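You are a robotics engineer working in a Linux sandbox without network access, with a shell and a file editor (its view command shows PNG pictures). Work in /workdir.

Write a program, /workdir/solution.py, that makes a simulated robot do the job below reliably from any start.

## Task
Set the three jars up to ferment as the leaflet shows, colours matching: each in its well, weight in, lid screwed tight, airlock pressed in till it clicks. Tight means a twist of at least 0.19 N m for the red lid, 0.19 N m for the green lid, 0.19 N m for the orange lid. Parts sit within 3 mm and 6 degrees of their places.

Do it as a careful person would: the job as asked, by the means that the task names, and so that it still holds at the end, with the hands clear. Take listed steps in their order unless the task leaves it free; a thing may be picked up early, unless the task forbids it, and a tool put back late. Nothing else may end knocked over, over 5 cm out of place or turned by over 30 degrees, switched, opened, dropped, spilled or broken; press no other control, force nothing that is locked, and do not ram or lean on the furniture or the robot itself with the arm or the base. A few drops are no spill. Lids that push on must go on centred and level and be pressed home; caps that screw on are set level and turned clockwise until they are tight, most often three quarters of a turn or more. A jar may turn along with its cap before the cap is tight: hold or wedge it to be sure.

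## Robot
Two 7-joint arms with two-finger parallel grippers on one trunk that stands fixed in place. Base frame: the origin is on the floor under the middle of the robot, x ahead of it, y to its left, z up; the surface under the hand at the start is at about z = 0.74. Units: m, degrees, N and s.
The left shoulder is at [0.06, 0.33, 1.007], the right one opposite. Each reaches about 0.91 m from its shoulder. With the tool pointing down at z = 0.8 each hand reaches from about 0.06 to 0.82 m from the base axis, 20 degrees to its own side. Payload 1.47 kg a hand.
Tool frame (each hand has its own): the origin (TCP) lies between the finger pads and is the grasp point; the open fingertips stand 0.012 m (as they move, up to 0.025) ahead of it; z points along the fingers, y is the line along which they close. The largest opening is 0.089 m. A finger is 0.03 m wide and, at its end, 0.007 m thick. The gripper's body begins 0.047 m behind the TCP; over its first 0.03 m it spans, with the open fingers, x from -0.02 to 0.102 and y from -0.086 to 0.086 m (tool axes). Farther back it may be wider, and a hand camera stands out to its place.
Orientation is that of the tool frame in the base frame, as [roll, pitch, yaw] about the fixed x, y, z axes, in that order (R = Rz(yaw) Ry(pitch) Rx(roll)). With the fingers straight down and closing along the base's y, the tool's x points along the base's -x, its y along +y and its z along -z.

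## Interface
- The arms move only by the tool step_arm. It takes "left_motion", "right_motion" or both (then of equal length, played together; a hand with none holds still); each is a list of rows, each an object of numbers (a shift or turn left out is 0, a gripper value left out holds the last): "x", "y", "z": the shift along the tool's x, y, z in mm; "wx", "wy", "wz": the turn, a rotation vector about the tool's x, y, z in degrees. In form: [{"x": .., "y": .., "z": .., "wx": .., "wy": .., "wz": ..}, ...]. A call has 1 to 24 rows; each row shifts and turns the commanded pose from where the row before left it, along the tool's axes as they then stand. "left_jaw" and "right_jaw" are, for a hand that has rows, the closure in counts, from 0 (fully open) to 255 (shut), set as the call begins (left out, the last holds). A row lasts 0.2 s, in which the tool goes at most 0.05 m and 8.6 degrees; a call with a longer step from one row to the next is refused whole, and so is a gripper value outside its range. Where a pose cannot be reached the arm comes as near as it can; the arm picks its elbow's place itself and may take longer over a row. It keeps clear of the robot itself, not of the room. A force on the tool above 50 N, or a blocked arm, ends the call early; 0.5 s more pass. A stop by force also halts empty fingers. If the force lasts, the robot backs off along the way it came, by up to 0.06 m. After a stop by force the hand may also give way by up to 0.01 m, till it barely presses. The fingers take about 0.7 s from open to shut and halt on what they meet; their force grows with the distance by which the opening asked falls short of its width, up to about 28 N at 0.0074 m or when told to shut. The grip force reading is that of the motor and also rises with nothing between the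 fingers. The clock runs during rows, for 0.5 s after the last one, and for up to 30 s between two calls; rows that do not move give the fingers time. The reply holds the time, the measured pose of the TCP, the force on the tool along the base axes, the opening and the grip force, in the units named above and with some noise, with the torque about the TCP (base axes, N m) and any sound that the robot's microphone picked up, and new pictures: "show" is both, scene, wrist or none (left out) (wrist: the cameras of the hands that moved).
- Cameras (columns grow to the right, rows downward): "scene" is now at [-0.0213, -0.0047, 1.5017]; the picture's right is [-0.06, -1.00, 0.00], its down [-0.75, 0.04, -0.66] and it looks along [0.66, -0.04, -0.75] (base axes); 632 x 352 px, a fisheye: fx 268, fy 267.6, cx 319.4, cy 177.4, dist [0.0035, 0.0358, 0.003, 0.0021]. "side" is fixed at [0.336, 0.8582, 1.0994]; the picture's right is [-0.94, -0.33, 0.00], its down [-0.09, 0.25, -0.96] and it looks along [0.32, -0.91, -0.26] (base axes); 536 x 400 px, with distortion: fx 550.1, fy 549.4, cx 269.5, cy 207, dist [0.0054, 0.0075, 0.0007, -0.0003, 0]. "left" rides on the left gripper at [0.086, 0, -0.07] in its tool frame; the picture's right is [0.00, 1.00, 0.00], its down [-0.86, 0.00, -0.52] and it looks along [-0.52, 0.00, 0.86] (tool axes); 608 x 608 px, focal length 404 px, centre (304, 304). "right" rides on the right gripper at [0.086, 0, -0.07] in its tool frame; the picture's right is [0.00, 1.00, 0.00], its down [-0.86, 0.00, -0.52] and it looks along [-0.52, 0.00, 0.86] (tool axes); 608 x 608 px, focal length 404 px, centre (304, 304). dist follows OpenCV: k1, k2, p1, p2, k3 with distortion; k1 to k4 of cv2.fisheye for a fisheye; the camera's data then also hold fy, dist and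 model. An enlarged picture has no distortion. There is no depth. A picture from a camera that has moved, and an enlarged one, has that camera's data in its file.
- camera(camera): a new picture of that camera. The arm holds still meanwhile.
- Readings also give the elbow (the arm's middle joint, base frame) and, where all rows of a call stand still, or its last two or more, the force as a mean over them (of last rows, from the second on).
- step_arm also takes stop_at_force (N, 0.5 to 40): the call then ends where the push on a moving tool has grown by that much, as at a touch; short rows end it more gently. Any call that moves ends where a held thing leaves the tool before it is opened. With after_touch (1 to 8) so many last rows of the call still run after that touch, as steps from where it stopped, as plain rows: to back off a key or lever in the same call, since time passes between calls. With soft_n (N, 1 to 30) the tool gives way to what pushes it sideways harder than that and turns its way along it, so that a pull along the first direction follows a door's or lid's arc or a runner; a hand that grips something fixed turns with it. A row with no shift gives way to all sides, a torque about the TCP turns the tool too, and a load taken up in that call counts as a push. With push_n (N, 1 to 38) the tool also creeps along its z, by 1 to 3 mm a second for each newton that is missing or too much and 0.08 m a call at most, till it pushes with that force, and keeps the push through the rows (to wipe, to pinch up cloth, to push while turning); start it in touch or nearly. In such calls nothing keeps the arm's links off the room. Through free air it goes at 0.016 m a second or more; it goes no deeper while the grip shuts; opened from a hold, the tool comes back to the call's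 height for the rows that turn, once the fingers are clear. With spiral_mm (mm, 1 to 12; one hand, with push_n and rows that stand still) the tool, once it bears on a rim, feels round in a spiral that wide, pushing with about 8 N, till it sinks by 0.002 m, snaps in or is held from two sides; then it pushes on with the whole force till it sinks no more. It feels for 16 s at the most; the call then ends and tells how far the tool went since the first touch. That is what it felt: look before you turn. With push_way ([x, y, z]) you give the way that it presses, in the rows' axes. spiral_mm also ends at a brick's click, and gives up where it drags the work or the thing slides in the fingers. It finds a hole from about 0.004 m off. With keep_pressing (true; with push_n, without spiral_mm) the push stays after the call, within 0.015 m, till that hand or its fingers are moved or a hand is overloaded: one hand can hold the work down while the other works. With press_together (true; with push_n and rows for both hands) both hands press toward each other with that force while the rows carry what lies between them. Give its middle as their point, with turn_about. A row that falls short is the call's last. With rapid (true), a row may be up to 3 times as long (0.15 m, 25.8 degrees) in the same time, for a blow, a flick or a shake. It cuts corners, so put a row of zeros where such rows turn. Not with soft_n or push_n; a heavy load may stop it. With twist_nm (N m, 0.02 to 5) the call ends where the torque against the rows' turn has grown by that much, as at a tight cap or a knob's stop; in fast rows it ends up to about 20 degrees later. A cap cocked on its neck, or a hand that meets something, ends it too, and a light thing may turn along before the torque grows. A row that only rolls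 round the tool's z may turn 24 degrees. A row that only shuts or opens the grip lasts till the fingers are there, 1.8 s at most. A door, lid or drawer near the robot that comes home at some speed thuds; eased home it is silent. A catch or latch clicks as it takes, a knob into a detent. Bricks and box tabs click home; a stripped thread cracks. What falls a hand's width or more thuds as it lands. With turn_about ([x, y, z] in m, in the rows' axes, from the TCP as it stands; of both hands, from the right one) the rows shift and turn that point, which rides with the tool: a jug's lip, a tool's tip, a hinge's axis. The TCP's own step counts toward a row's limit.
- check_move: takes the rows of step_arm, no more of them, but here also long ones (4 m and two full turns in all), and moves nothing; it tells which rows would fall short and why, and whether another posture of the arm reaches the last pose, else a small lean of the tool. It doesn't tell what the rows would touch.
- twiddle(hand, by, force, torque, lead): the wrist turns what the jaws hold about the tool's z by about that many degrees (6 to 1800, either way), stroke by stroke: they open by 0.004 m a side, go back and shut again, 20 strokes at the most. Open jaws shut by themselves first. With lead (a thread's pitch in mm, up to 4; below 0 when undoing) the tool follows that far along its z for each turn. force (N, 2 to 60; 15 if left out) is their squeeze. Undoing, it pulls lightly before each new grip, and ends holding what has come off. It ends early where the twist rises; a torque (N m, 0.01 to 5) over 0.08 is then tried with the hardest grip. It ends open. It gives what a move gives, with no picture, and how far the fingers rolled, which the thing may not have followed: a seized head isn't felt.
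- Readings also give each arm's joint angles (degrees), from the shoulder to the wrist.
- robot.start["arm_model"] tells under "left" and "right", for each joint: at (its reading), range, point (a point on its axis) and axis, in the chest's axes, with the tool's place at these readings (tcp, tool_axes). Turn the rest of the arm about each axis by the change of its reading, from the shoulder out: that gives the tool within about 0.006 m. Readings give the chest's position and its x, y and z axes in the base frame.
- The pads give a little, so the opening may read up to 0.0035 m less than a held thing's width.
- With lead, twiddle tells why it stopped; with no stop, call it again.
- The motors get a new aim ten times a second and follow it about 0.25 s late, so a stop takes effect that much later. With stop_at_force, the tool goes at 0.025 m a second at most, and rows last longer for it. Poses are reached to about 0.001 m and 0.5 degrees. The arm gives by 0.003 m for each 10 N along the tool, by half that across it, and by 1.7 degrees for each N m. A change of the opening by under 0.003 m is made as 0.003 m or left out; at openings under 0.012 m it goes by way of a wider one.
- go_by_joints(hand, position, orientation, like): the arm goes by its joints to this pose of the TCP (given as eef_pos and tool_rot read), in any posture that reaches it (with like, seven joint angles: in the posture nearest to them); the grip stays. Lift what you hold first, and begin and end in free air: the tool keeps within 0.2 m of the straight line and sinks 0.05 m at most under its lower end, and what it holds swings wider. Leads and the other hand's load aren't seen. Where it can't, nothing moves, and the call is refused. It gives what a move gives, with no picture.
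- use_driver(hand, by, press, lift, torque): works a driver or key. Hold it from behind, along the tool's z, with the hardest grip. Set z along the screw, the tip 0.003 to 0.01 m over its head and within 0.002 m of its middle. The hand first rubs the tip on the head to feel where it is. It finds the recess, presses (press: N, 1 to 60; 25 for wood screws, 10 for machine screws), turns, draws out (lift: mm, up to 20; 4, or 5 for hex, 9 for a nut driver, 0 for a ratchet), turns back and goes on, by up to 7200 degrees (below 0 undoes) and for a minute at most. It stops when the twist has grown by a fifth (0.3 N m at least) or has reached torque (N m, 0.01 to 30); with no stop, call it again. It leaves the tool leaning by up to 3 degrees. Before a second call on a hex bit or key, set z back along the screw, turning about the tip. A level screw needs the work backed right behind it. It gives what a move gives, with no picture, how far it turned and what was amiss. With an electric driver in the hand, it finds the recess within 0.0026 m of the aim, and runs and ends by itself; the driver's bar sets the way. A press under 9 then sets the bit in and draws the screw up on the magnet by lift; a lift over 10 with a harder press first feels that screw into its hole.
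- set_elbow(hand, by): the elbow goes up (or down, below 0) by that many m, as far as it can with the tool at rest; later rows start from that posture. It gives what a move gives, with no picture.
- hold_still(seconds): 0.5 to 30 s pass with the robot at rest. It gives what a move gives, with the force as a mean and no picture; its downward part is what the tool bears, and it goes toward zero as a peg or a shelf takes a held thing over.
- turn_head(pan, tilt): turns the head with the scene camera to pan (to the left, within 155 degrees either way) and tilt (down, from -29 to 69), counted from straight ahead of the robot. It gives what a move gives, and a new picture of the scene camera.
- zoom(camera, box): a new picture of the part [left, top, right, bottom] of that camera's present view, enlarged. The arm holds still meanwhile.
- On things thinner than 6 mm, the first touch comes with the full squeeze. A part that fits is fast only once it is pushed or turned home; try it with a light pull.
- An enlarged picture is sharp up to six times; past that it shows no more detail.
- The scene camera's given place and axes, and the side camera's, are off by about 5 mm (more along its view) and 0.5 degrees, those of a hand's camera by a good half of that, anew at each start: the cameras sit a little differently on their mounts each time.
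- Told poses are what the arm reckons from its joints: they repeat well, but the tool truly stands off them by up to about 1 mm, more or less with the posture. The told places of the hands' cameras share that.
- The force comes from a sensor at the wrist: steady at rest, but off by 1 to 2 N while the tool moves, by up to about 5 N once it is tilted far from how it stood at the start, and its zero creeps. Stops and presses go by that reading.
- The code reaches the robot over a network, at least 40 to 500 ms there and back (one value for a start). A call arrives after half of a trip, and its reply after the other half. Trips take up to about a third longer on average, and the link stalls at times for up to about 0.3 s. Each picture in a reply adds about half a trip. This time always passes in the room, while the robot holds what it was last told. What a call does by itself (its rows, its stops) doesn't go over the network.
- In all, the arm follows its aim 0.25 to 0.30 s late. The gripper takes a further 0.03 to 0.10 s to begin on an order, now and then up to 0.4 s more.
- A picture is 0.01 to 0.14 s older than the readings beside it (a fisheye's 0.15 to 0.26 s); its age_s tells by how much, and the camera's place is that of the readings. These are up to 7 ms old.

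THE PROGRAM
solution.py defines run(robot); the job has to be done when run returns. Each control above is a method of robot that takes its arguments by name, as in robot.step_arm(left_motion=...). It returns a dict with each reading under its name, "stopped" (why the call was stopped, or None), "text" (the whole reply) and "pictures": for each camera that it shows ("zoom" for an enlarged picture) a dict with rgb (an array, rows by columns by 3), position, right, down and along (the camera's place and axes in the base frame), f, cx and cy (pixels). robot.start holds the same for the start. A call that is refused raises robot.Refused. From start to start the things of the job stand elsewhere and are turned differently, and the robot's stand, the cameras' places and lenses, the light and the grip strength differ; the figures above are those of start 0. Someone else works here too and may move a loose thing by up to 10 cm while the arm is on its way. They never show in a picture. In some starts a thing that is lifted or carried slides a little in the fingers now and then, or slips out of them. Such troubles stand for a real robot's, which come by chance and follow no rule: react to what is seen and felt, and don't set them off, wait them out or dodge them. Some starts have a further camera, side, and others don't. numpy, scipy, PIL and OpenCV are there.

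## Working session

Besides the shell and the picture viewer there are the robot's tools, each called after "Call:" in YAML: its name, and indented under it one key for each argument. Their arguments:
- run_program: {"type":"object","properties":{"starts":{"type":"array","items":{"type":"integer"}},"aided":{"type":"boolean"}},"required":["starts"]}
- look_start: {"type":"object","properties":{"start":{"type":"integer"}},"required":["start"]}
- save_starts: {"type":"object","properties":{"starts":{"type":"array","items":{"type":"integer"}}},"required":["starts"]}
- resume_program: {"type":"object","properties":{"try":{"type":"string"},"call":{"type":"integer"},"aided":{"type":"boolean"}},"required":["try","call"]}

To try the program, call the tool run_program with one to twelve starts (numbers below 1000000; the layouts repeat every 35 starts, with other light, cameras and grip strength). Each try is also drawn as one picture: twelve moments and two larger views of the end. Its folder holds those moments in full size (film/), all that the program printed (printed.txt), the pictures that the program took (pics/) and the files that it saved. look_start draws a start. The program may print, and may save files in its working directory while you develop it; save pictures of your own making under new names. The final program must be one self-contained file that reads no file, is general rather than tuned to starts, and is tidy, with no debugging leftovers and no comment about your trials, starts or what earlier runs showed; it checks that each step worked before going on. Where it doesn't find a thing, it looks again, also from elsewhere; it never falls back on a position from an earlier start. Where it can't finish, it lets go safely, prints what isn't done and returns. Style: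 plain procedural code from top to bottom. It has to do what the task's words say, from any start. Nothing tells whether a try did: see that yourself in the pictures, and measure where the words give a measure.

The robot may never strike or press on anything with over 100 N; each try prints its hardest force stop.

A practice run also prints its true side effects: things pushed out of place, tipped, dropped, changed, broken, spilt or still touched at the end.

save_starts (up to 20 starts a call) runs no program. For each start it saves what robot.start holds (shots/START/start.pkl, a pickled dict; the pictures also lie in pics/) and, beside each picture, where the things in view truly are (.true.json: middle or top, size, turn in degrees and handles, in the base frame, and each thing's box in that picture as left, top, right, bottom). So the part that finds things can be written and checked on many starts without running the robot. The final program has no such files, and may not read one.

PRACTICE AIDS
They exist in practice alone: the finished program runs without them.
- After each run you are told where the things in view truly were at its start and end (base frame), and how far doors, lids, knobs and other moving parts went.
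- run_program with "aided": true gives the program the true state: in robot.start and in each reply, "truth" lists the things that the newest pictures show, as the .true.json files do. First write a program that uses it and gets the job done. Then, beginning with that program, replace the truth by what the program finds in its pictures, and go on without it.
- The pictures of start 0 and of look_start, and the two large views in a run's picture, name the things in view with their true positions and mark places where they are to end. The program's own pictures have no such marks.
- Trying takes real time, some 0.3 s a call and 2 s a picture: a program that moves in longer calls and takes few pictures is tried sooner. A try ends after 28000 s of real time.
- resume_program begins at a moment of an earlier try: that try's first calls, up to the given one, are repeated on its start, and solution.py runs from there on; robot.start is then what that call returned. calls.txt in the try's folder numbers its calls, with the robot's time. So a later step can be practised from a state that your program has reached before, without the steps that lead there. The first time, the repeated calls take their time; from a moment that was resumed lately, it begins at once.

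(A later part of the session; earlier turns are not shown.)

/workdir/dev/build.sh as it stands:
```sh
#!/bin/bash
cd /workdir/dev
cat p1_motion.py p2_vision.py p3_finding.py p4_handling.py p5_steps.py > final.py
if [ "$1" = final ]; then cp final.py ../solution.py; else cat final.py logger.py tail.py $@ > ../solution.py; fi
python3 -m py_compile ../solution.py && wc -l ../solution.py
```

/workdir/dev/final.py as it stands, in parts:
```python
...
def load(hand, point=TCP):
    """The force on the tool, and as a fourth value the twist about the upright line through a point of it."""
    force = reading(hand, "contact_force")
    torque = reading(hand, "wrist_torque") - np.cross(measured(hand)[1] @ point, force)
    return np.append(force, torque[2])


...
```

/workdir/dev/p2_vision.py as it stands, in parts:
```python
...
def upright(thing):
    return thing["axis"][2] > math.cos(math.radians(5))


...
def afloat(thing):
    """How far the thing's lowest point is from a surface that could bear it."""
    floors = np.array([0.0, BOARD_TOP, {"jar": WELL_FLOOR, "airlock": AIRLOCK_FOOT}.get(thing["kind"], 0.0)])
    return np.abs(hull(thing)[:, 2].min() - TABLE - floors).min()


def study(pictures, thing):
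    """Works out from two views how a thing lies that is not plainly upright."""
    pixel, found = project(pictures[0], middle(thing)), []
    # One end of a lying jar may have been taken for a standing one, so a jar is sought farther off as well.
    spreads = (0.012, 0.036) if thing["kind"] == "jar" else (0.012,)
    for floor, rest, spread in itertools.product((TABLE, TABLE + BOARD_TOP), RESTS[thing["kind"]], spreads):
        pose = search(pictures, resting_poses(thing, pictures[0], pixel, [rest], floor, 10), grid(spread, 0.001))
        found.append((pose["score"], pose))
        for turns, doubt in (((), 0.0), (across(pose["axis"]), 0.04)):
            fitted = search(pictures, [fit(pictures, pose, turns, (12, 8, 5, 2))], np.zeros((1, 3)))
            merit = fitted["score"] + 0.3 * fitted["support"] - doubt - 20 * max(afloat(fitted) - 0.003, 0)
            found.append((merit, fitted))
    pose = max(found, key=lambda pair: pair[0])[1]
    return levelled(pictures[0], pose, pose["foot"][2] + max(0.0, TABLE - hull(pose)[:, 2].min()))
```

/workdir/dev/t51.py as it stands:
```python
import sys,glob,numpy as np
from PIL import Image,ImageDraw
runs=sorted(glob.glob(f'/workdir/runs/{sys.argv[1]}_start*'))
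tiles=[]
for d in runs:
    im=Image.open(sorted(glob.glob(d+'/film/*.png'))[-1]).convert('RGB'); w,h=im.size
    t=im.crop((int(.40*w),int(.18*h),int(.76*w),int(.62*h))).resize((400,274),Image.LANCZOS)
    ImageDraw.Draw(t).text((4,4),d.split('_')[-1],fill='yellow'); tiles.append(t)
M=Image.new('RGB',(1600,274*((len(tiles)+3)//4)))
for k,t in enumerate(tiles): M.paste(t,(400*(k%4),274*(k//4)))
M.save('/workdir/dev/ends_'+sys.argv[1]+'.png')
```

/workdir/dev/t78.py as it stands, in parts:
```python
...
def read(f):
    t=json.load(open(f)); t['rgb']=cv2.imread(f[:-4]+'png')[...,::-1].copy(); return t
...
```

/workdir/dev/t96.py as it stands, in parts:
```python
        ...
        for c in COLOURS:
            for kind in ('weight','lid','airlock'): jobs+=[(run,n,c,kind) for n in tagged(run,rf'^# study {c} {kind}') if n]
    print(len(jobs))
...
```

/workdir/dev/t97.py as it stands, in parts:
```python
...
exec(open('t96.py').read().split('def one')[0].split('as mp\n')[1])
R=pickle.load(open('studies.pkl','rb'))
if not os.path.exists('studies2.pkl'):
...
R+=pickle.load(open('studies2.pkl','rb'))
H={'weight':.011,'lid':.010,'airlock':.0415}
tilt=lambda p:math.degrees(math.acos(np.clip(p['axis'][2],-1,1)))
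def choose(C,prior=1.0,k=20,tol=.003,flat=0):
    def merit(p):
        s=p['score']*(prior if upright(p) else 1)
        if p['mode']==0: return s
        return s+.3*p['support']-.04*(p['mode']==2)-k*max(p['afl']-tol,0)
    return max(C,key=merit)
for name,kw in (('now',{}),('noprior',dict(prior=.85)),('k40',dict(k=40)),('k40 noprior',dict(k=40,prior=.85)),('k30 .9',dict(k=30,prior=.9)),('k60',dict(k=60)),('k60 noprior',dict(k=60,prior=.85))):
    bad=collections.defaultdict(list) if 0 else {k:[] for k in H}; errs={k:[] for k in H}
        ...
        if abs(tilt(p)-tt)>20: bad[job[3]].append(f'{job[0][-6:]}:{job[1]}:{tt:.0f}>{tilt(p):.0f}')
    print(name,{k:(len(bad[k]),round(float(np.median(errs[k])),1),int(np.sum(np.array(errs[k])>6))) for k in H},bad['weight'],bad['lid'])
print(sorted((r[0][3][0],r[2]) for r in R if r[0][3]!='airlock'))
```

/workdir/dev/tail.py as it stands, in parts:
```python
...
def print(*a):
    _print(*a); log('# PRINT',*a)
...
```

```bash
cd /workdir/dev; sed -e "s/for kind in ('weight','lid','airlock')/for kind in ('jar',)/; s/studies.pkl/studies3.pkl/" t96.py > t96j.py; export OMP_NUM_THREADS=1 OPENBLAS_NUM_THREADS=1; time python3 t96j.py; python3 - <<'E'
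s=open('t97.py').read()
s=s.replace("H={'weight':.011,","R+=pickle.load(open('studies3.pkl','rb'))\nH={'jar':.054,'weight':.011,")
s=s.replace("flat=0):","flat=0,ku=None):").replace("-k*max(p['afl']-tol,0)","-(ku if ku and upright(p) else k)*max(p['afl']-tol,0)")
s=s.replace("('k40',dict(k=40)),('k40 noprior',dict(k=40,prior=.85)),","('ku60',dict(ku=60)),('ku100',dict(ku=100)),")
s=s.replace("bad['weight'],bad['lid'])","[b for b in bad['weight'] if '155' not in b],bad['jar'])").replace("print(sorted((r[0][3][0],r[2]) for r in R if r[0][3]!='airlock'))","print(sorted(r[2] for r in R if r[0][3]=='jar'))")
open('t97.py','w').write(s)
E
python3 t97.py
```

```text
119
108 Counter({'jar': 108})
now {'jar': (0, 1.9, 1), 'weight': (16, 2.3, 14), 'lid': (2, 1.1, 3), 'airlock': (3, 2.0, 16)} ['6011:301:180>0', '6011:318:180>0', '6011:381:180>0', '6011:403:180>0', '6011:420:180>0', '6011:483:180>0', '6011:230:139>0'] []
noprior {'jar': (0, 1.9, 1), 'weight': (11, 2.3, 10), 'lid': (2, 1.1, 3), 'airlock': (3, 2.0, 17)} ['6011:301:180>8', '6011:230:139>40'] []
ku60 {'jar': (0, 1.9, 1), 'weight': (11, 2.3, 10), 'lid': (2, 1.1, 3), 'airlock': (3, 2.0, 16)} ['6011:301:180>8', '6011:230:139>40'] []
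ku100 {'jar': (0, 1.9, 1), 'weight': (11, 2.3, 10), 'lid': (2, 1.1, 3), 'airlock': (3, 2.0, 16)} ['6011:301:180>8', '6011:230:139>40'] []
k30 .9 {'jar': (0, 1.9, 1), 'weight': (11, 2.3, 10), 'lid': (2, 1.1, 3), 'airlock': (3, 2.0, 15)} ['6011:301:180>8', '6011:230:139>40'] []
k60 {'jar': (0, 1.9, 1), 'weight': (12, 2.3, 10), 'lid': (2, 1.1, 3), 'airlock': (3, 2.0, 13)} ['6011:301:180>8', '6011:483:180>4', '6011:230:139>0'] []
k60 noprior {'jar': (0, 1.9, 1), 'weight': (11, 2.3, 10), 'lid': (2, 1.1, 3), 'airlock': (3, 2.0, 14)} ['6011:301:180>8', '6011:230:139>40'] []
[0, 0, 0, 0, 0, 0, 0, 0, 0, 0, 33, 90, 90, 90, 90, 90, 90, 90, 90, 90, 90, 90, 90, 90, 90, 90, 90, 90, 90, 90, 90, 90, 90, 90, 90, 90, 90, 90, 90, 90, 90, 90, 90, 90, 90, 90, 90, 90, 90, 90, 90, 90, 90, 90, 90, 90, 90, 90, 90, 90, 90, 90, 90, 90, 90, 90, 90, 90, 90, 90, 90, 90, 90, 90, 90, 90, 90, 90, 90, 90, 90, 90, 90, 90, 90, 90, 90, 90, 90, 90, 90, 90, 90, 90, 90, 90, 90, 90, 90, 90, 90, 90, 90, 90, 90, 90, 90, 90]
real	2m41.689s
user	5m16.203s
sys	0m1.352s
```

```bash
cd /workdir/dev; python3 - <<'E'
s=open('p2_vision.py').read()
old='''            merit = fitted["score"] + 0.3 * fitted["support"] - doubt - 20 * max(afloat(fitted) - 0.003, 0)
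            found.append((merit, fitted))
'''
new='''            # A weight that rests on its knob has the outline of a standing one, only higher up.
            doubt += (60 if upright(fitted) else 20) * max(afloat(fitted) - 0.003, 0)
            found.append((fitted["score"] + 0.3 * fitted["support"] - doubt, fitted))
'''
assert s.count(old)==1
open('p2_vision.py','w').write(s.replace(old,new))
E
./build.sh final; cp final.py final_074.py; mkdir -p bak074; cp p?_*.py bak074/; awk 'length>120' ../solution.py | wc -l; diff final_073.py final_074.py
```

```text
1557 ../solution.py
0
299c299
<     warm = warm + np.maximum(0.85 * yellow - warm, 0) * ramp(smooth[..., 0], 245, 252)
---
>     warm = warm + np.maximum(0.95 * yellow - warm, 0) * ramp(smooth[..., 0], 245, 252)
575,576c575,577
<             merit = fitted["score"] + 0.3 * fitted["support"] - doubt - 20 * max(afloat(fitted) - 0.003, 0)
<             found.append((merit, fitted))
---
>             # A weight that rests on its knob has the outline of a standing one, only higher up.
>             doubt += (60 if upright(fitted) else 20) * max(afloat(fitted) - 0.003, 0)
>             found.append((fitted["score"] + 0.3 * fitted["support"] - doubt, fitted))
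1359c1360
<     if pose["score"] < 0.55:
---
>     if pose["score"] < 0.4:
1442c1443
<     airlock["there"] = sample(picture["shows"][airlock["colour"]], hole[None]).mean() > 0.45
---
>     airlock["there"] = sample(picture["shows"][airlock["colour"]], hole[None]).mean() > 0.3
```

Call:
run_program:
  starts: [6012,6013,6014,6015,6016,6017,6018,6019,6020,6021,6022,6023]

```text
start 6012: the program ran to its end; ended at 1282 s after 683 calls; force stops 0; side effects: none; picture: runs/074_start6012/film.png
truly, at the start (base frame, m): jar board middle [0.715, -0.058, 0.754], turned -93.0 degrees; beet jar middle [0.874, 0.159, 0.794], turned -87.0 degrees; glass weight middle [0.711, 0.349, 0.751], turned -65.0 degrees; bean jar middle [0.619, 0.396, 0.794], turned -70.0 degrees; glass weight middle [0.633, 0.234, 0.751], turned -104.0 degrees; carrot jar middle [0.712, 0.229, 0.794], turned -82.0 degrees; glass weight middle [0.536, 0.145, 0.751], turned -61.0 degrees; red lid middle [0.502, -0.318, 0.75], turned -115.0 degrees; red airlock middle [0.757, -0.354, 0.793], turned -78.0 degrees; green lid middle [0.646, -0.371, 0.75], turned -74.0 degrees; green airlock middle [0.771, -0.422, 0.793], turned -78.0 degrees; orange lid middle [0.514, -0.118, 0.75], turned -81.0 degrees; orange airlock middle [0.743, -0.285, 0.793], turned -78.0 degrees
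truly, at the end (base frame, m): jar board middle [0.717, -0.057, 0.754], turned -93.0 degrees; beet jar middle [0.723, 0.048, 0.802], turned -104.0 degrees; glass weight middle [0.723, 0.048, 0.829], turned -92.0 degrees; bean jar middle [0.717, -0.057, 0.802], turned -104.0 degrees; glass weight middle [0.718, -0.056, 0.829], turned -151.0 degrees; carrot jar middle [0.712, -0.161, 0.802], turned -139.0 degrees; glass weight middle [0.712, -0.161, 0.829], turned -94.0 degrees; red lid middle [0.723, 0.048, 0.854], turned -103.0 degrees; red airlock middle [0.723, 0.048, 0.89], turned -3.0 degrees; green lid middle [0.717, -0.057, 0.854], turned -52.0 degrees; green airlock middle [0.717, -0.057, 0.89], turned -56.0 degrees; orange lid middle [0.712, -0.161, 0.854], turned -135.0 degrees; orange airlock middle [0.712, -0.161, 0.89], turned -34.0 degrees
The orange jar: it is no longer there.
The red lid: it slipped out of the fingers.
All three jars are set up.

start 6013: the program ran to its end; ended at 997 s after 542 calls; force stops 0; side effects: none; picture: runs/074_start6013/film.png
truly, at the start (base frame, m): jar board middle [0.685, -0.05, 0.754], turned -90.0 degrees; beet jar middle [0.7, 0.279, 0.794], turned -106.0 degrees; glass weight middle [0.509, 0.28, 0.751], turned -72.0 degrees; bean jar middle [0.626, 0.386, 0.794], turned -75.0 degrees; glass weight middle [0.486, 0.113, 0.751], turned -127.0 degrees; carrot jar middle [0.853, 0.169, 0.794], turned -132.0 degrees; glass weight middle [0.578, 0.125, 0.751], turned -112.0 degrees; red lid middle [0.475, -0.334, 0.75], turned -71.0 degrees; red airlock middle [0.7, -0.402, 0.793], turned -84.0 degrees; green lid middle [0.572, -0.327, 0.75], turned -93.0 degrees; green airlock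 middle [0.708, -0.472, 0.793], turned -84.0 degrees; orange lid middle [0.496, -0.147, 0.75], turned -116.0 degrees; orange airlock middle [0.692, -0.333, 0.793], turned -84.0 degrees; airlock stand middle [0.7, -0.402, 0.754], turned -84.0 degrees; leaflet middle [0.918, -0.352, 0.873], turned -91.0 degrees
truly, at the end (base frame, m): jar board middle [0.687, -0.049, 0.754], turned -90.0 degrees; beet jar middle [0.688, 0.057, 0.802], turned -136.0 degrees; glass weight middle [0.687, 0.056, 0.829], turned -102.0 degrees; bean jar middle [0.688, -0.049, 0.802], turned -115.0 degrees; glass weight middle [0.688, -0.153, 0.829], turned -160.0 degrees; carrot jar middle [0.688, -0.154, 0.802], turned -146.0 degrees; glass weight middle [0.687, -0.049, 0.829], turned -112.0 degrees; red lid middle [0.688, 0.057, 0.854], turned -84.0 degrees; red airlock middle [0.688, 0.057, 0.89], turned 8.0 degrees; green lid middle [0.688, -0.049, 0.854], turned -148.0 degrees; green airlock middle [0.688, -0.049, 0.89], turned -45.0 degrees; orange lid middle [0.688, -0.154, 0.854], turned -176.0 degrees; orange airlock middle [0.688, -0.154, 0.89], turned -68.0 degrees; airlock stand middle [0.7, -0.402, 0.754], turned -84.0 degrees
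All three jars are set up.

start 6014: the program ran to its end; ended at 965 s after 533 calls; force stops 0; side effects: none; picture: runs/074_start6014/film.png
truly, at the start (base frame, m): jar board middle [0.685, -0.05, 0.754], turned -90.0 degrees; beet jar middle [0.83, 0.159, 0.794], turned -62.0 degrees; glass weight middle [0.457, 0.218, 0.751], turned -104.0 degrees; bean jar middle [0.796, 0.377, 0.794], turned -108.0 degrees; glass weight middle [0.599, 0.246, 0.751], turned -82.0 degrees; carrot jar middle [0.687, 0.197, 0.794], turned -110.0 degrees; glass weight middle [0.578, 0.059, 0.751], turned -84.0 degrees; red lid middle [0.531, -0.456, 0.75], turned -60.0 degrees; red airlock middle [0.761, -0.367, 0.793], turned -91.0 degrees; green lid middle [0.526, -0.254, 0.75], turned -112.0 degrees; green airlock middle [0.761, -0.437, 0.793], turned -91.0 degrees; orange lid middle [0.652, -0.277, 0.75], turned -78.0 degrees; orange airlock middle [0.762, -0.297, 0.793], turned -91.0 degrees
truly, at the end (base frame, m): jar board middle [0.687, -0.049, 0.754], turned -90.0 degrees; beet jar middle [0.688, 0.056, 0.802], turned -79.0 degrees; glass weight middle [0.688, -0.049, 0.829], turned -145.0 degrees; bean jar middle [0.688, -0.049, 0.802], turned -144.0 degrees; glass weight middle [0.687, 0.056, 0.829], turned -99.0 degrees; carrot jar middle [0.688, -0.154, 0.802], turned -138.0 degrees; glass weight middle [0.688, -0.154, 0.829], turned 136.0 degrees; red lid middle [0.688, 0.056, 0.854], turned -65.0 degrees; red airlock middle [0.688, 0.056, 0.89], turned 1.0 degrees; green lid middle [0.688, -0.049, 0.854], turned -151.0 degrees; green airlock middle [0.688, -0.049, 0.89], turned -52.0 degrees; orange lid middle [0.688, -0.154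, 0.854], turned -48.0 degrees; orange airlock middle [0.688, -0.154, 0.89], turned -75.0 degrees
All three jars are set up.

start 6015: the program ran to its end; ended at 1309 s after 601 calls; force stops 0; side effects: none; picture: runs/074_start6015/film.png
truly, at the start (base frame, m): jar board middle [0.719, -0.059, 0.754], turned -89.0 degrees; beet jar middle [0.881, 0.156, 0.794], turned -119.0 degrees; glass weight middle [0.651, 0.234, 0.751], turned -53.0 degrees; bean jar middle [0.831, 0.35, 0.794], turned -129.0 degrees; glass weight middle [0.571, 0.272, 0.751], turned -89.0 degrees; carrot jar middle [0.749, 0.215, 0.794], turned -80.0 degrees; glass weight middle [0.593, 0.126, 0.751], turned -119.0 degrees; red lid middle [0.637, -0.45, 0.75], turned -107.0 degrees; red airlock middle [0.731, -0.348, 0.793], turned -92.0 degrees; green lid middle [0.59, -0.342, 0.75], turned -78.0 degrees; green airlock middle [0.729, -0.418, 0.793], turned -92.0 degrees; orange lid middle [0.541, -0.194, 0.75], turned -99.0 degrees; orange airlock middle [0.733, -0.278, 0.793], turned -92.0 degrees; airlock stand middle [0.731, -0.348, 0.754], turned -92.0 degrees; leaflet middle [0.931, -0.242, 0.873], turned -81.0 degrees
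truly, at the end (base frame, m): jar board middle [0.72, -0.058, 0.754], turned -89.0 degrees; beet jar middle [0.718, 0.048, 0.802], turned -150.0 degrees; glass weight middle [0.718, 0.048, 0.829], turned -84.0 degrees; bean jar middle [0.721, -0.057, 0.802], turned -166.0 degrees; glass weight middle [0.721, -0.056, 0.829], turned -137.0 degrees; carrot jar middle [0.722, -0.162, 0.802], turned -100.0 degrees; glass weight middle [0.722, -0.162, 0.829], turned -176.0 degrees; red lid middle [0.718, 0.048, 0.854], turned -111.0 degrees; red airlock middle [0.718, 0.048, 0.89], turned -2.0 degrees; green lid middle [0.721, -0.057, 0.854], turned -104.0 degrees; green airlock middle [0.721, -0.057, 0.89], turned -69.0 degrees; orange lid middle [0.722, -0.162, 0.854], turned -145.0 degrees; orange airlock middle [0.722, -0.162, 0.89], turned -108.0 degrees
All three jars are set up.

start 6016: the program ran to its end; ended at 1152 s after 581 calls; force stops 0; side effects: none; picture: runs/074_start6016/film.png
truly, at the start (base frame, m): jar board middle [0.716, -0.053, 0.754], turned -87.0 degrees; beet jar middle [0.83, 0.276, 0.794], turned -73.0 degrees; glass weight middle [0.465, 0.292, 0.751], turned -112.0 degrees; bean jar middle [0.677, 0.325, 0.794], turned -64.0 degrees; glass weight middle [0.453, 0.121, 0.751], turned -72.0 degrees; carrot jar middle [0.839, 0.072, 0.794], turned -85.0 degrees; glass weight middle [0.527, 0.087, 0.751], turned -59.0 degrees; red lid middle [0.542, -0.429, 0.75], turned -119.0 degrees; red airlock middle [0.738, -0.344, 0.793], turned -83.0 degrees; green lid middle [0.482, -0.231, 0.75], turned -119.0 degrees; green airlock middle [0.746, -0.413, 0.793], turned -83.0 degrees; orange lid middle [0.59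, -0.131, 0.75], turned -82.0 degrees; orange airlock middle [0.729, -0.274, 0.793], turned -83.0 degrees
truly, at the end (base frame, m): jar board middle [0.718, -0.052, 0.754], turned -87.0 degrees; beet jar middle [0.713, 0.054, 0.802], turned -102.0 degrees; glass weight middle [0.713, 0.053, 0.829], turned -142.0 degrees; bean jar middle [0.719, -0.051, 0.802], turned -101.0 degrees; glass weight middle [0.723, -0.156, 0.829], turned -104.0 degrees; carrot jar middle [0.723, -0.156, 0.802], turned -108.0 degrees; glass weight middle [0.719, -0.052, 0.829], turned -87.0 degrees; red lid middle [0.713, 0.054, 0.854], turned -89.0 degrees; red airlock middle [0.713, 0.054, 0.89], turned 8.0 degrees; green lid middle [0.719, -0.051, 0.854], turned -133.0 degrees; green airlock middle [0.719, -0.051, 0.89], turned -59.0 degrees; orange lid middle [0.723, -0.156, 0.854], turned -136.0 degrees; orange airlock middle [0.723, -0.156, 0.89], turned -98.0 degrees
The red lid: it is no longer there.
The green lid: it slipped out of the fingers.
All three jars are set up.

start 6017: the program ran to its end; ended at 1138 s after 562 calls; force stops 0; side effects: none; picture: runs/074_start6017/film.png
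truly, at the start (base frame, m): jar board middle [0.692, -0.044, 0.754], turned -90.0 degrees; beet jar middle [0.866, 0.197, 0.794], turned -55.0 degrees; glass weight middle [0.471, 0.293, 0.751], turned -116.0 degrees; bean jar middle [0.844, 0.325, 0.794], turned -76.0 degrees; glass weight middle [0.469, 0.17, 0.751], turned -122.0 degrees; carrot jar middle [0.689, 0.19, 0.794], turned -84.0 degrees; glass weight middle [0.492, 0.023, 0.751], turned -105.0 degrees; red lid middle [0.474, -0.314, 0.75], turned -99.0 degrees; red airlock middle [0.722, -0.405, 0.793], turned -78.0 degrees; green lid middle [0.599, -0.385, 0.75], turned -96.0 degrees; green airlock middle [0.736, -0.473, 0.793], turned -78.0 degrees; orange lid middle [0.569, -0.221, 0.75], turned -67.0 degrees; orange airlock middle [0.708, -0.336, 0.793], turned -78.0 degrees
truly, at the end (base frame, m): jar board middle [0.694, -0.043, 0.754], turned -91.0 degrees; beet jar middle [0.695, 0.063, 0.802], turned -65.0 degrees; glass weight middle [0.695, 0.062, 0.829], turned -142.0 degrees; bean jar middle [0.694, -0.042, 0.802], turned -112.0 degrees; glass weight middle [0.694, -0.041, 0.829], turned -148.0 degrees; carrot jar middle [0.694, -0.147, 0.802], turned -113.0 degrees; glass weight middle [0.695, -0.147, 0.829], turned -142.0 degrees; red lid middle [0.695, 0.063, 0.854], turned -115.0 degrees; red airlock middle [0.695, 0.063, 0.89], turned -2.0 degrees; green lid middle [0.694, -0.042, 0.854], turned -74.0 degrees; green airlock middle [0.694, -0.042, 0.89], turned -38.0 degrees; orange lid middle [0.694, -0.147, 0.854], turned -83.0 degrees; orange airlock middle [0.694, -0.147, 0.89], turned -62.0 degrees; airlock stand middle [0.722, -0.405, 0.754], turned -78.0 degrees
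All three jars are set up.

start 6018: the program ran to its end; ended at 1079 s after 518 calls; force stops 0; side effects: none; picture: runs/074_start6018/film.png
truly, at the start (base frame, m): jar board middle [0.703, -0.053, 0.754], turned -91.0 degrees; beet jar middle [0.758, 0.282, 0.794], turned -110.0 degrees; glass weight middle [0.492, 0.206, 0.751], turned -113.0 degrees; bean jar middle [0.796, 0.4, 0.794], turned -66.0 degrees; glass weight middle [0.578, 0.235, 0.751], turned -85.0 degrees; carrot jar middle [0.858, 0.131, 0.794], turned -105.0 degrees; glass weight middle [0.594, 0.089, 0.751], turned -123.0 degrees; red lid middle [0.458, -0.415, 0.75], turned -117.0 degrees; red airlock middle [0.737, -0.362, 0.793], turned -98.0 degrees; green lid middle [0.528, -0.234, 0.75], turned -120.0 degrees; green airlock middle [0.727, -0.431, 0.793], turned -98.0 degrees; orange lid middle [0.551, -0.139, 0.75], turned -97.0 degrees; orange airlock middle [0.746, -0.293, 0.793], turned -98.0 degrees; airlock stand middle [0.737, -0.362, 0.754], turned -98.0 degrees; leaflet middle [0.963, -0.306, 0.873], turned -91.0 degrees
truly, at the end (base frame, m): jar board middle [0.704, -0.052, 0.754], turned -91.0 degrees; beet jar middle [0.707, 0.054, 0.802], turned -144.0 degrees; glass weight middle [0.705, -0.051, 0.829], turned -150.0 degrees; bean jar middle [0.705, -0.052, 0.802], turned -144.0 degrees; glass weight middle [0.706, 0.053, 0.829], turned -103.0 degrees; carrot jar middle [0.704, -0.157, 0.802], turned -131.0 degrees; glass weight middle [0.704, -0.157, 0.829], turned -141.0 degrees; red lid middle [0.707, 0.054, 0.854], turned -120.0 degrees; red airlock middle [0.707, 0.054, 0.89], turned -127.0 degrees; green lid middle [0.705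, -0.052, 0.854], turned 171.0 degrees; green airlock middle [0.705, -0.052, 0.89], turned -59.0 degrees; orange lid middle [0.704, -0.157, 0.854], turned -155.0 degrees; orange airlock middle [0.704, -0.157, 0.89], turned -83.0 degrees
All three jars are set up.

start 6019: the program ran to its end; ended at 1071 s after 578 calls; force stops 0; side effects: none; picture: runs/074_start6019/film.png
truly, at the start (base frame, m): jar board middle [0.724, -0.055, 0.754], turned -84.0 degrees; beet jar middle [0.839, 0.282, 0.794], turned -56.0 degrees; glass weight middle [0.477, 0.242, 0.751], turned -66.0 degrees; bean jar middle [0.64, 0.401, 0.794], turned -60.0 degrees; glass weight middle [0.506, 0.134, 0.751], turned -89.0 degrees; carrot jar middle [0.733, 0.231, 0.794], turned -106.0 degrees; glass weight middle [0.587, 0.096, 0.751], turned -64.0 degrees; red lid middle [0.46, -0.333, 0.75], turned -73.0 degrees; red airlock middle [0.751, -0.353, 0.793], turned -67.0 degrees; green lid middle [0.507, -0.229, 0.75], turned -95.0 degrees; green airlock middle [0.778, -0.418, 0.793], turned -67.0 degrees; orange lid middle [0.605, -0.298, 0.75], turned -92.0 degrees; orange airlock middle [0.723, -0.289, 0.793], turned -67.0 degrees
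truly, at the end (base frame, m): jar board middle [0.725, -0.054, 0.754], turned -84.0 degrees; beet jar middle [0.714, 0.052, 0.802], turned -87.0 degrees; glass weight middle [0.714, 0.052, 0.829], turned -82.0 degrees; bean jar middle [0.725, -0.053, 0.802], turned -98.0 degrees; glass weight middle [0.736, -0.157, 0.829], turned -124.0 degrees; carrot jar middle [0.736, -0.157, 0.802], turned -131.0 degrees; glass weight middle [0.725, -0.052, 0.829], turned -94.0 degrees; red lid middle [0.714, 0.052, 0.854], turned -94.0 degrees; red airlock middle [0.714, 0.052, 0.89], turned 8.0 degrees; green lid middle [0.725, -0.053, 0.854], turned -134.0 degrees; green airlock middle [0.725, -0.053, 0.89], turned -45.0 degrees; orange lid middle [0.736, -0.157, 0.854], turned -92.0 degrees; orange airlock middle [0.736, -0.157, 0.89], turned -67.0 degrees
All three jars are set up.

start 6020: the program ran to its end; ended at 1092 s after 575 calls; force stops 0; side effects: none; picture: runs/074_start6020/film.png
truly, at the start (base frame, m): jar board middle [0.707, -0.058, 0.754], turned -89.0 degrees; beet jar middle [0.832, 0.262, 0.794], turned -63.0 degrees; glass weight middle [0.442, 0.254, 0.751], turned -113.0 degrees; bean jar middle [0.73, 0.337, 0.794], turned -79.0 degrees; glass weight middle [0.607, 0.23, 0.751], turned -97.0 degrees; carrot jar middle [0.687, 0.216, 0.794], turned -112.0 degrees; glass weight middle [0.607, 0.058, 0.751], turned -79.0 degrees; red lid middle [0.565, -0.458, 0.75], turned -86.0 degrees; red airlock middle [0.758, -0.377, 0.793], turned -107.0 degrees; green lid middle [0.577, -0.336, 0.75], turned -72.0 degrees; green airlock middle [0.737, -0.443, 0.793], turned -107.0 degrees; orange lid middle [0.564, -0.219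, 0.75], turned -87.0 degrees; orange airlock middle [0.779, -0.31, 0.793], turned -107.0 degrees; airlock stand middle [0.758, -0.377, 0.754], turned -107.0 degrees
truly, at the end (base frame, m): jar board middle [0.707, -0.056, 0.754], turned -89.0 degrees; beet jar middle [0.707, 0.05, 0.802], turned -99.0 degrees; glass weight middle [0.708, -0.056, 0.829], turned -157.0 degrees; bean jar middle [0.708, -0.056, 0.802], turned -117.0 degrees; glass weight middle [0.706, 0.05, 0.829], turned -117.0 degrees; carrot jar middle [0.709, -0.161, 0.802], turned -142.0 degrees; glass weight middle [0.709, -0.16, 0.829], turned 110.0 degrees; red lid middle [0.707, 0.05, 0.854], turned -91.0 degrees; red airlock middle [0.707, 0.05, 0.89], turned -121.0 degrees; green lid middle [0.708, -0.056, 0.854], turned -96.0 degrees; green airlock middle [0.708, -0.056, 0.89], turned -70.0 degrees; orange lid middle [0.709, -0.161, 0.854], turned -132.0 degrees; orange airlock middle [0.709, -0.161, 0.89], turned -93.0 degrees
All three jars are set up.

start 6021: the program ran to its end; ended at 1348 s after 784 calls; force stops 0; side effects: none; picture: runs/074_start6021/film.png
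truly, at the start (base frame, m): jar board middle [0.685, -0.045, 0.754], turned -86.0 degrees; beet jar middle [0.825, 0.263, 0.794], turned -49.0 degrees; glass weight middle [0.472, 0.3, 0.751], turned -110.0 degrees; bean jar middle [0.672, 0.309, 0.794], turned -122.0 degrees; glass weight middle [0.569, 0.276, 0.751], turned -78.0 degrees; carrot jar middle [0.677, 0.208, 0.794], turned -105.0 degrees; glass weight middle [0.574, 0.191, 0.751], turned -98.0 degrees; red lid middle [0.503, -0.345, 0.75], turned -87.0 degrees; red airlock middle [0.709, -0.372, 0.793], turned -83.0 degrees; green lid middle [0.595, -0.371, 0.75], turned -72.0 degrees; green airlock middle [0.717, -0.442, 0.793], turned -83.0 degrees; orange lid middle [0.542, -0.195, 0.75], turned -64.0 degrees; orange airlock middle [0.701, -0.303, 0.793], turned -83.0 degrees; airlock stand middle [0.709, -0.372, 0.754], turned -83.0 degrees
truly, at the end (base frame, m): jar board middle [0.687, -0.044, 0.754], turned -86.0 degrees; beet jar middle [0.679, 0.061, 0.802], turned -85.0 degrees; glass weight middle [0.689, -0.042, 0.829], turned -157.0 degrees; bean jar middle [0.688, -0.043, 0.802], turned -163.0 degrees; glass weight middle [0.678, 0.061, 0.829], turned 117.0 degrees; carrot jar middle [0.696, -0.148, 0.802], turned -85.0 degrees; glass weight middle [0.697, -0.148, 0.829], turned -135.0 degrees; red lid middle [0.679, 0.061, 0.854], turned -107.0 degrees; red airlock middle [0.679, 0.061, 0.89], turned 9.0 degrees; green lid middle [0.688, -0.043, 0.854], turned -48.0 degrees; green airlock middle [0.688, -0.043, 0.89], turned -40.0 degrees; orange lid middle [0.696, -0.148, 0.854], turned -109.0 degrees; orange airlock middle [0.696, -0.148, 0.89], turned -67.0 degrees; airlock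 stand middle [0.709, -0.372, 0.754], turned -83.0 degrees
The green jar: it slipped out of the fingers.
The red weight: it slipped out of the fingers.
All three jars are set up.

start 6022: the program ran to its end; ended at 1309 s after 668 calls; force stops 0; side effects: none; picture: runs/074_start6022/film.png
truly, at the start (base frame, m): jar board middle [0.72, -0.053, 0.754], turned -88.0 degrees; beet jar middle [0.794, 0.281, 0.794], turned -77.0 degrees; glass weight middle [0.574, 0.291, 0.751], turned -70.0 degrees; bean jar middle [0.69, 0.39, 0.794], turned -106.0 degrees; glass weight middle [0.472, 0.203, 0.751], turned -116.0 degrees; carrot jar middle [0.703, 0.202, 0.794], turned -77.0 degrees; glass weight middle [0.53, 0.017, 0.751], turned -56.0 degrees; red lid middle [0.559, -0.437, 0.75], turned -110.0 degrees; red airlock middle [0.711, -0.396, 0.793], turned -96.0 degrees; green lid middle [0.468, -0.266, 0.75], turned -87.0 degrees; green airlock middle [0.704, -0.465, 0.793], turned -96.0 degrees; orange lid middle [0.499, -0.163, 0.75], turned -119.0 degrees; orange airlock middle [0.719, -0.326, 0.793], turned -96.0 degrees; airlock stand middle [0.711, -0.396, 0.754], turned -96.0 degrees
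truly, at the end (base frame, m): jar board middle [0.721, -0.052, 0.754], turned -89.0 degrees; beet jar middle [0.718, 0.054, 0.802], turned -105.0 degrees; glass weight middle [0.718, 0.055, 0.829], turned -96.0 degrees; bean jar middle [0.721, -0.051, 0.802], turned -142.0 degrees; glass weight middle [0.72, -0.05, 0.829], turned -143.0 degrees; carrot jar middle [0.724, -0.156, 0.802], turned -94.0 degrees; glass weight middle [0.725, -0.154, 0.829], turned -72.0 degrees; red lid middle [0.718, 0.054, 0.854], turned -106.0 degrees; red airlock middle [0.718, 0.054, 0.89], turned -118.0 degrees; green lid middle [0.721, -0.051, 0.854], turned -121.0 degrees; green airlock middle [0.721, -0.051, 0.89], turned -56.0 degrees; orange lid middle [0.724, -0.156, 0.854], turned -163.0 degrees; orange airlock middle [0.724, -0.156, 0.89], turned -82.0 degrees; airlock stand middle [0.711, -0.396, 0.754], turned -96.0 degrees
The orange jar: it slipped out of the fingers.
All three jars are set up.

start 6023: the program ran to its end; ended at 950 s after 555 calls; force stops 0; side effects: none; picture: runs/074_start6023/film.png
truly, at the start (base frame, m): jar board middle [0.685, -0.05, 0.754], turned -90.0 degrees; beet jar middle [0.839, 0.249, 0.794], turned -100.0 degrees; glass weight middle [0.497, 0.166, 0.751], turned -97.0 degrees; bean jar middle [0.655, 0.425, 0.794], turned -93.0 degrees; glass weight middle [0.599, 0.244, 0.751], turned -102.0 degrees; carrot jar middle [0.835, 0.058, 0.794], turned -104.0 degrees; glass weight middle [0.496, 0.029, 0.751], turned -118.0 degrees; red lid middle [0.448, -0.416, 0.75], turned -94.0 degrees; red airlock middle [0.734, -0.34, 0.793], turned -96.0 degrees; green lid middle [0.617, -0.342, 0.75],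 turned -114.0 degrees; green airlock middle [0.726, -0.409, 0.793], turned -96.0 degrees; orange lid middle [0.505, -0.211, 0.75], turned -100.0 degrees; orange airlock middle [0.741, -0.27, 0.793], turned -96.0 degrees
truly, at the end (base frame, m): jar board middle [0.687, -0.049, 0.754], turned -90.0 degrees; beet jar middle [0.687, 0.057, 0.802], turned -99.0 degrees; glass weight middle [0.688, -0.048, 0.829], turned -124.0 degrees; bean jar middle [0.687, -0.048, 0.802], turned -145.0 degrees; glass weight middle [0.687, 0.057, 0.829], turned -117.0 degrees; carrot jar middle [0.686, -0.153, 0.802], turned -129.0 degrees; glass weight middle [0.686, -0.153, 0.829], turned -152.0 degrees; red lid middle [0.687, 0.057, 0.854], turned -97.0 degrees; red airlock middle [0.687, 0.057, 0.89], turned -125.0 degrees; green lid middle [0.687, -0.048, 0.854], turned 167.0 degrees; green airlock middle [0.687, -0.048, 0.89], turned -72.0 degrees; orange lid middle [0.686, -0.153, 0.854], turned -142.0 degrees; orange airlock middle [0.686, -0.153, 0.89], turned -65.0 degrees
The red jar: it is no longer there.
All three jars are set up.
```

```bash
cd /workdir/dev; python3 t51.py 074
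```

```text
(no output)
```

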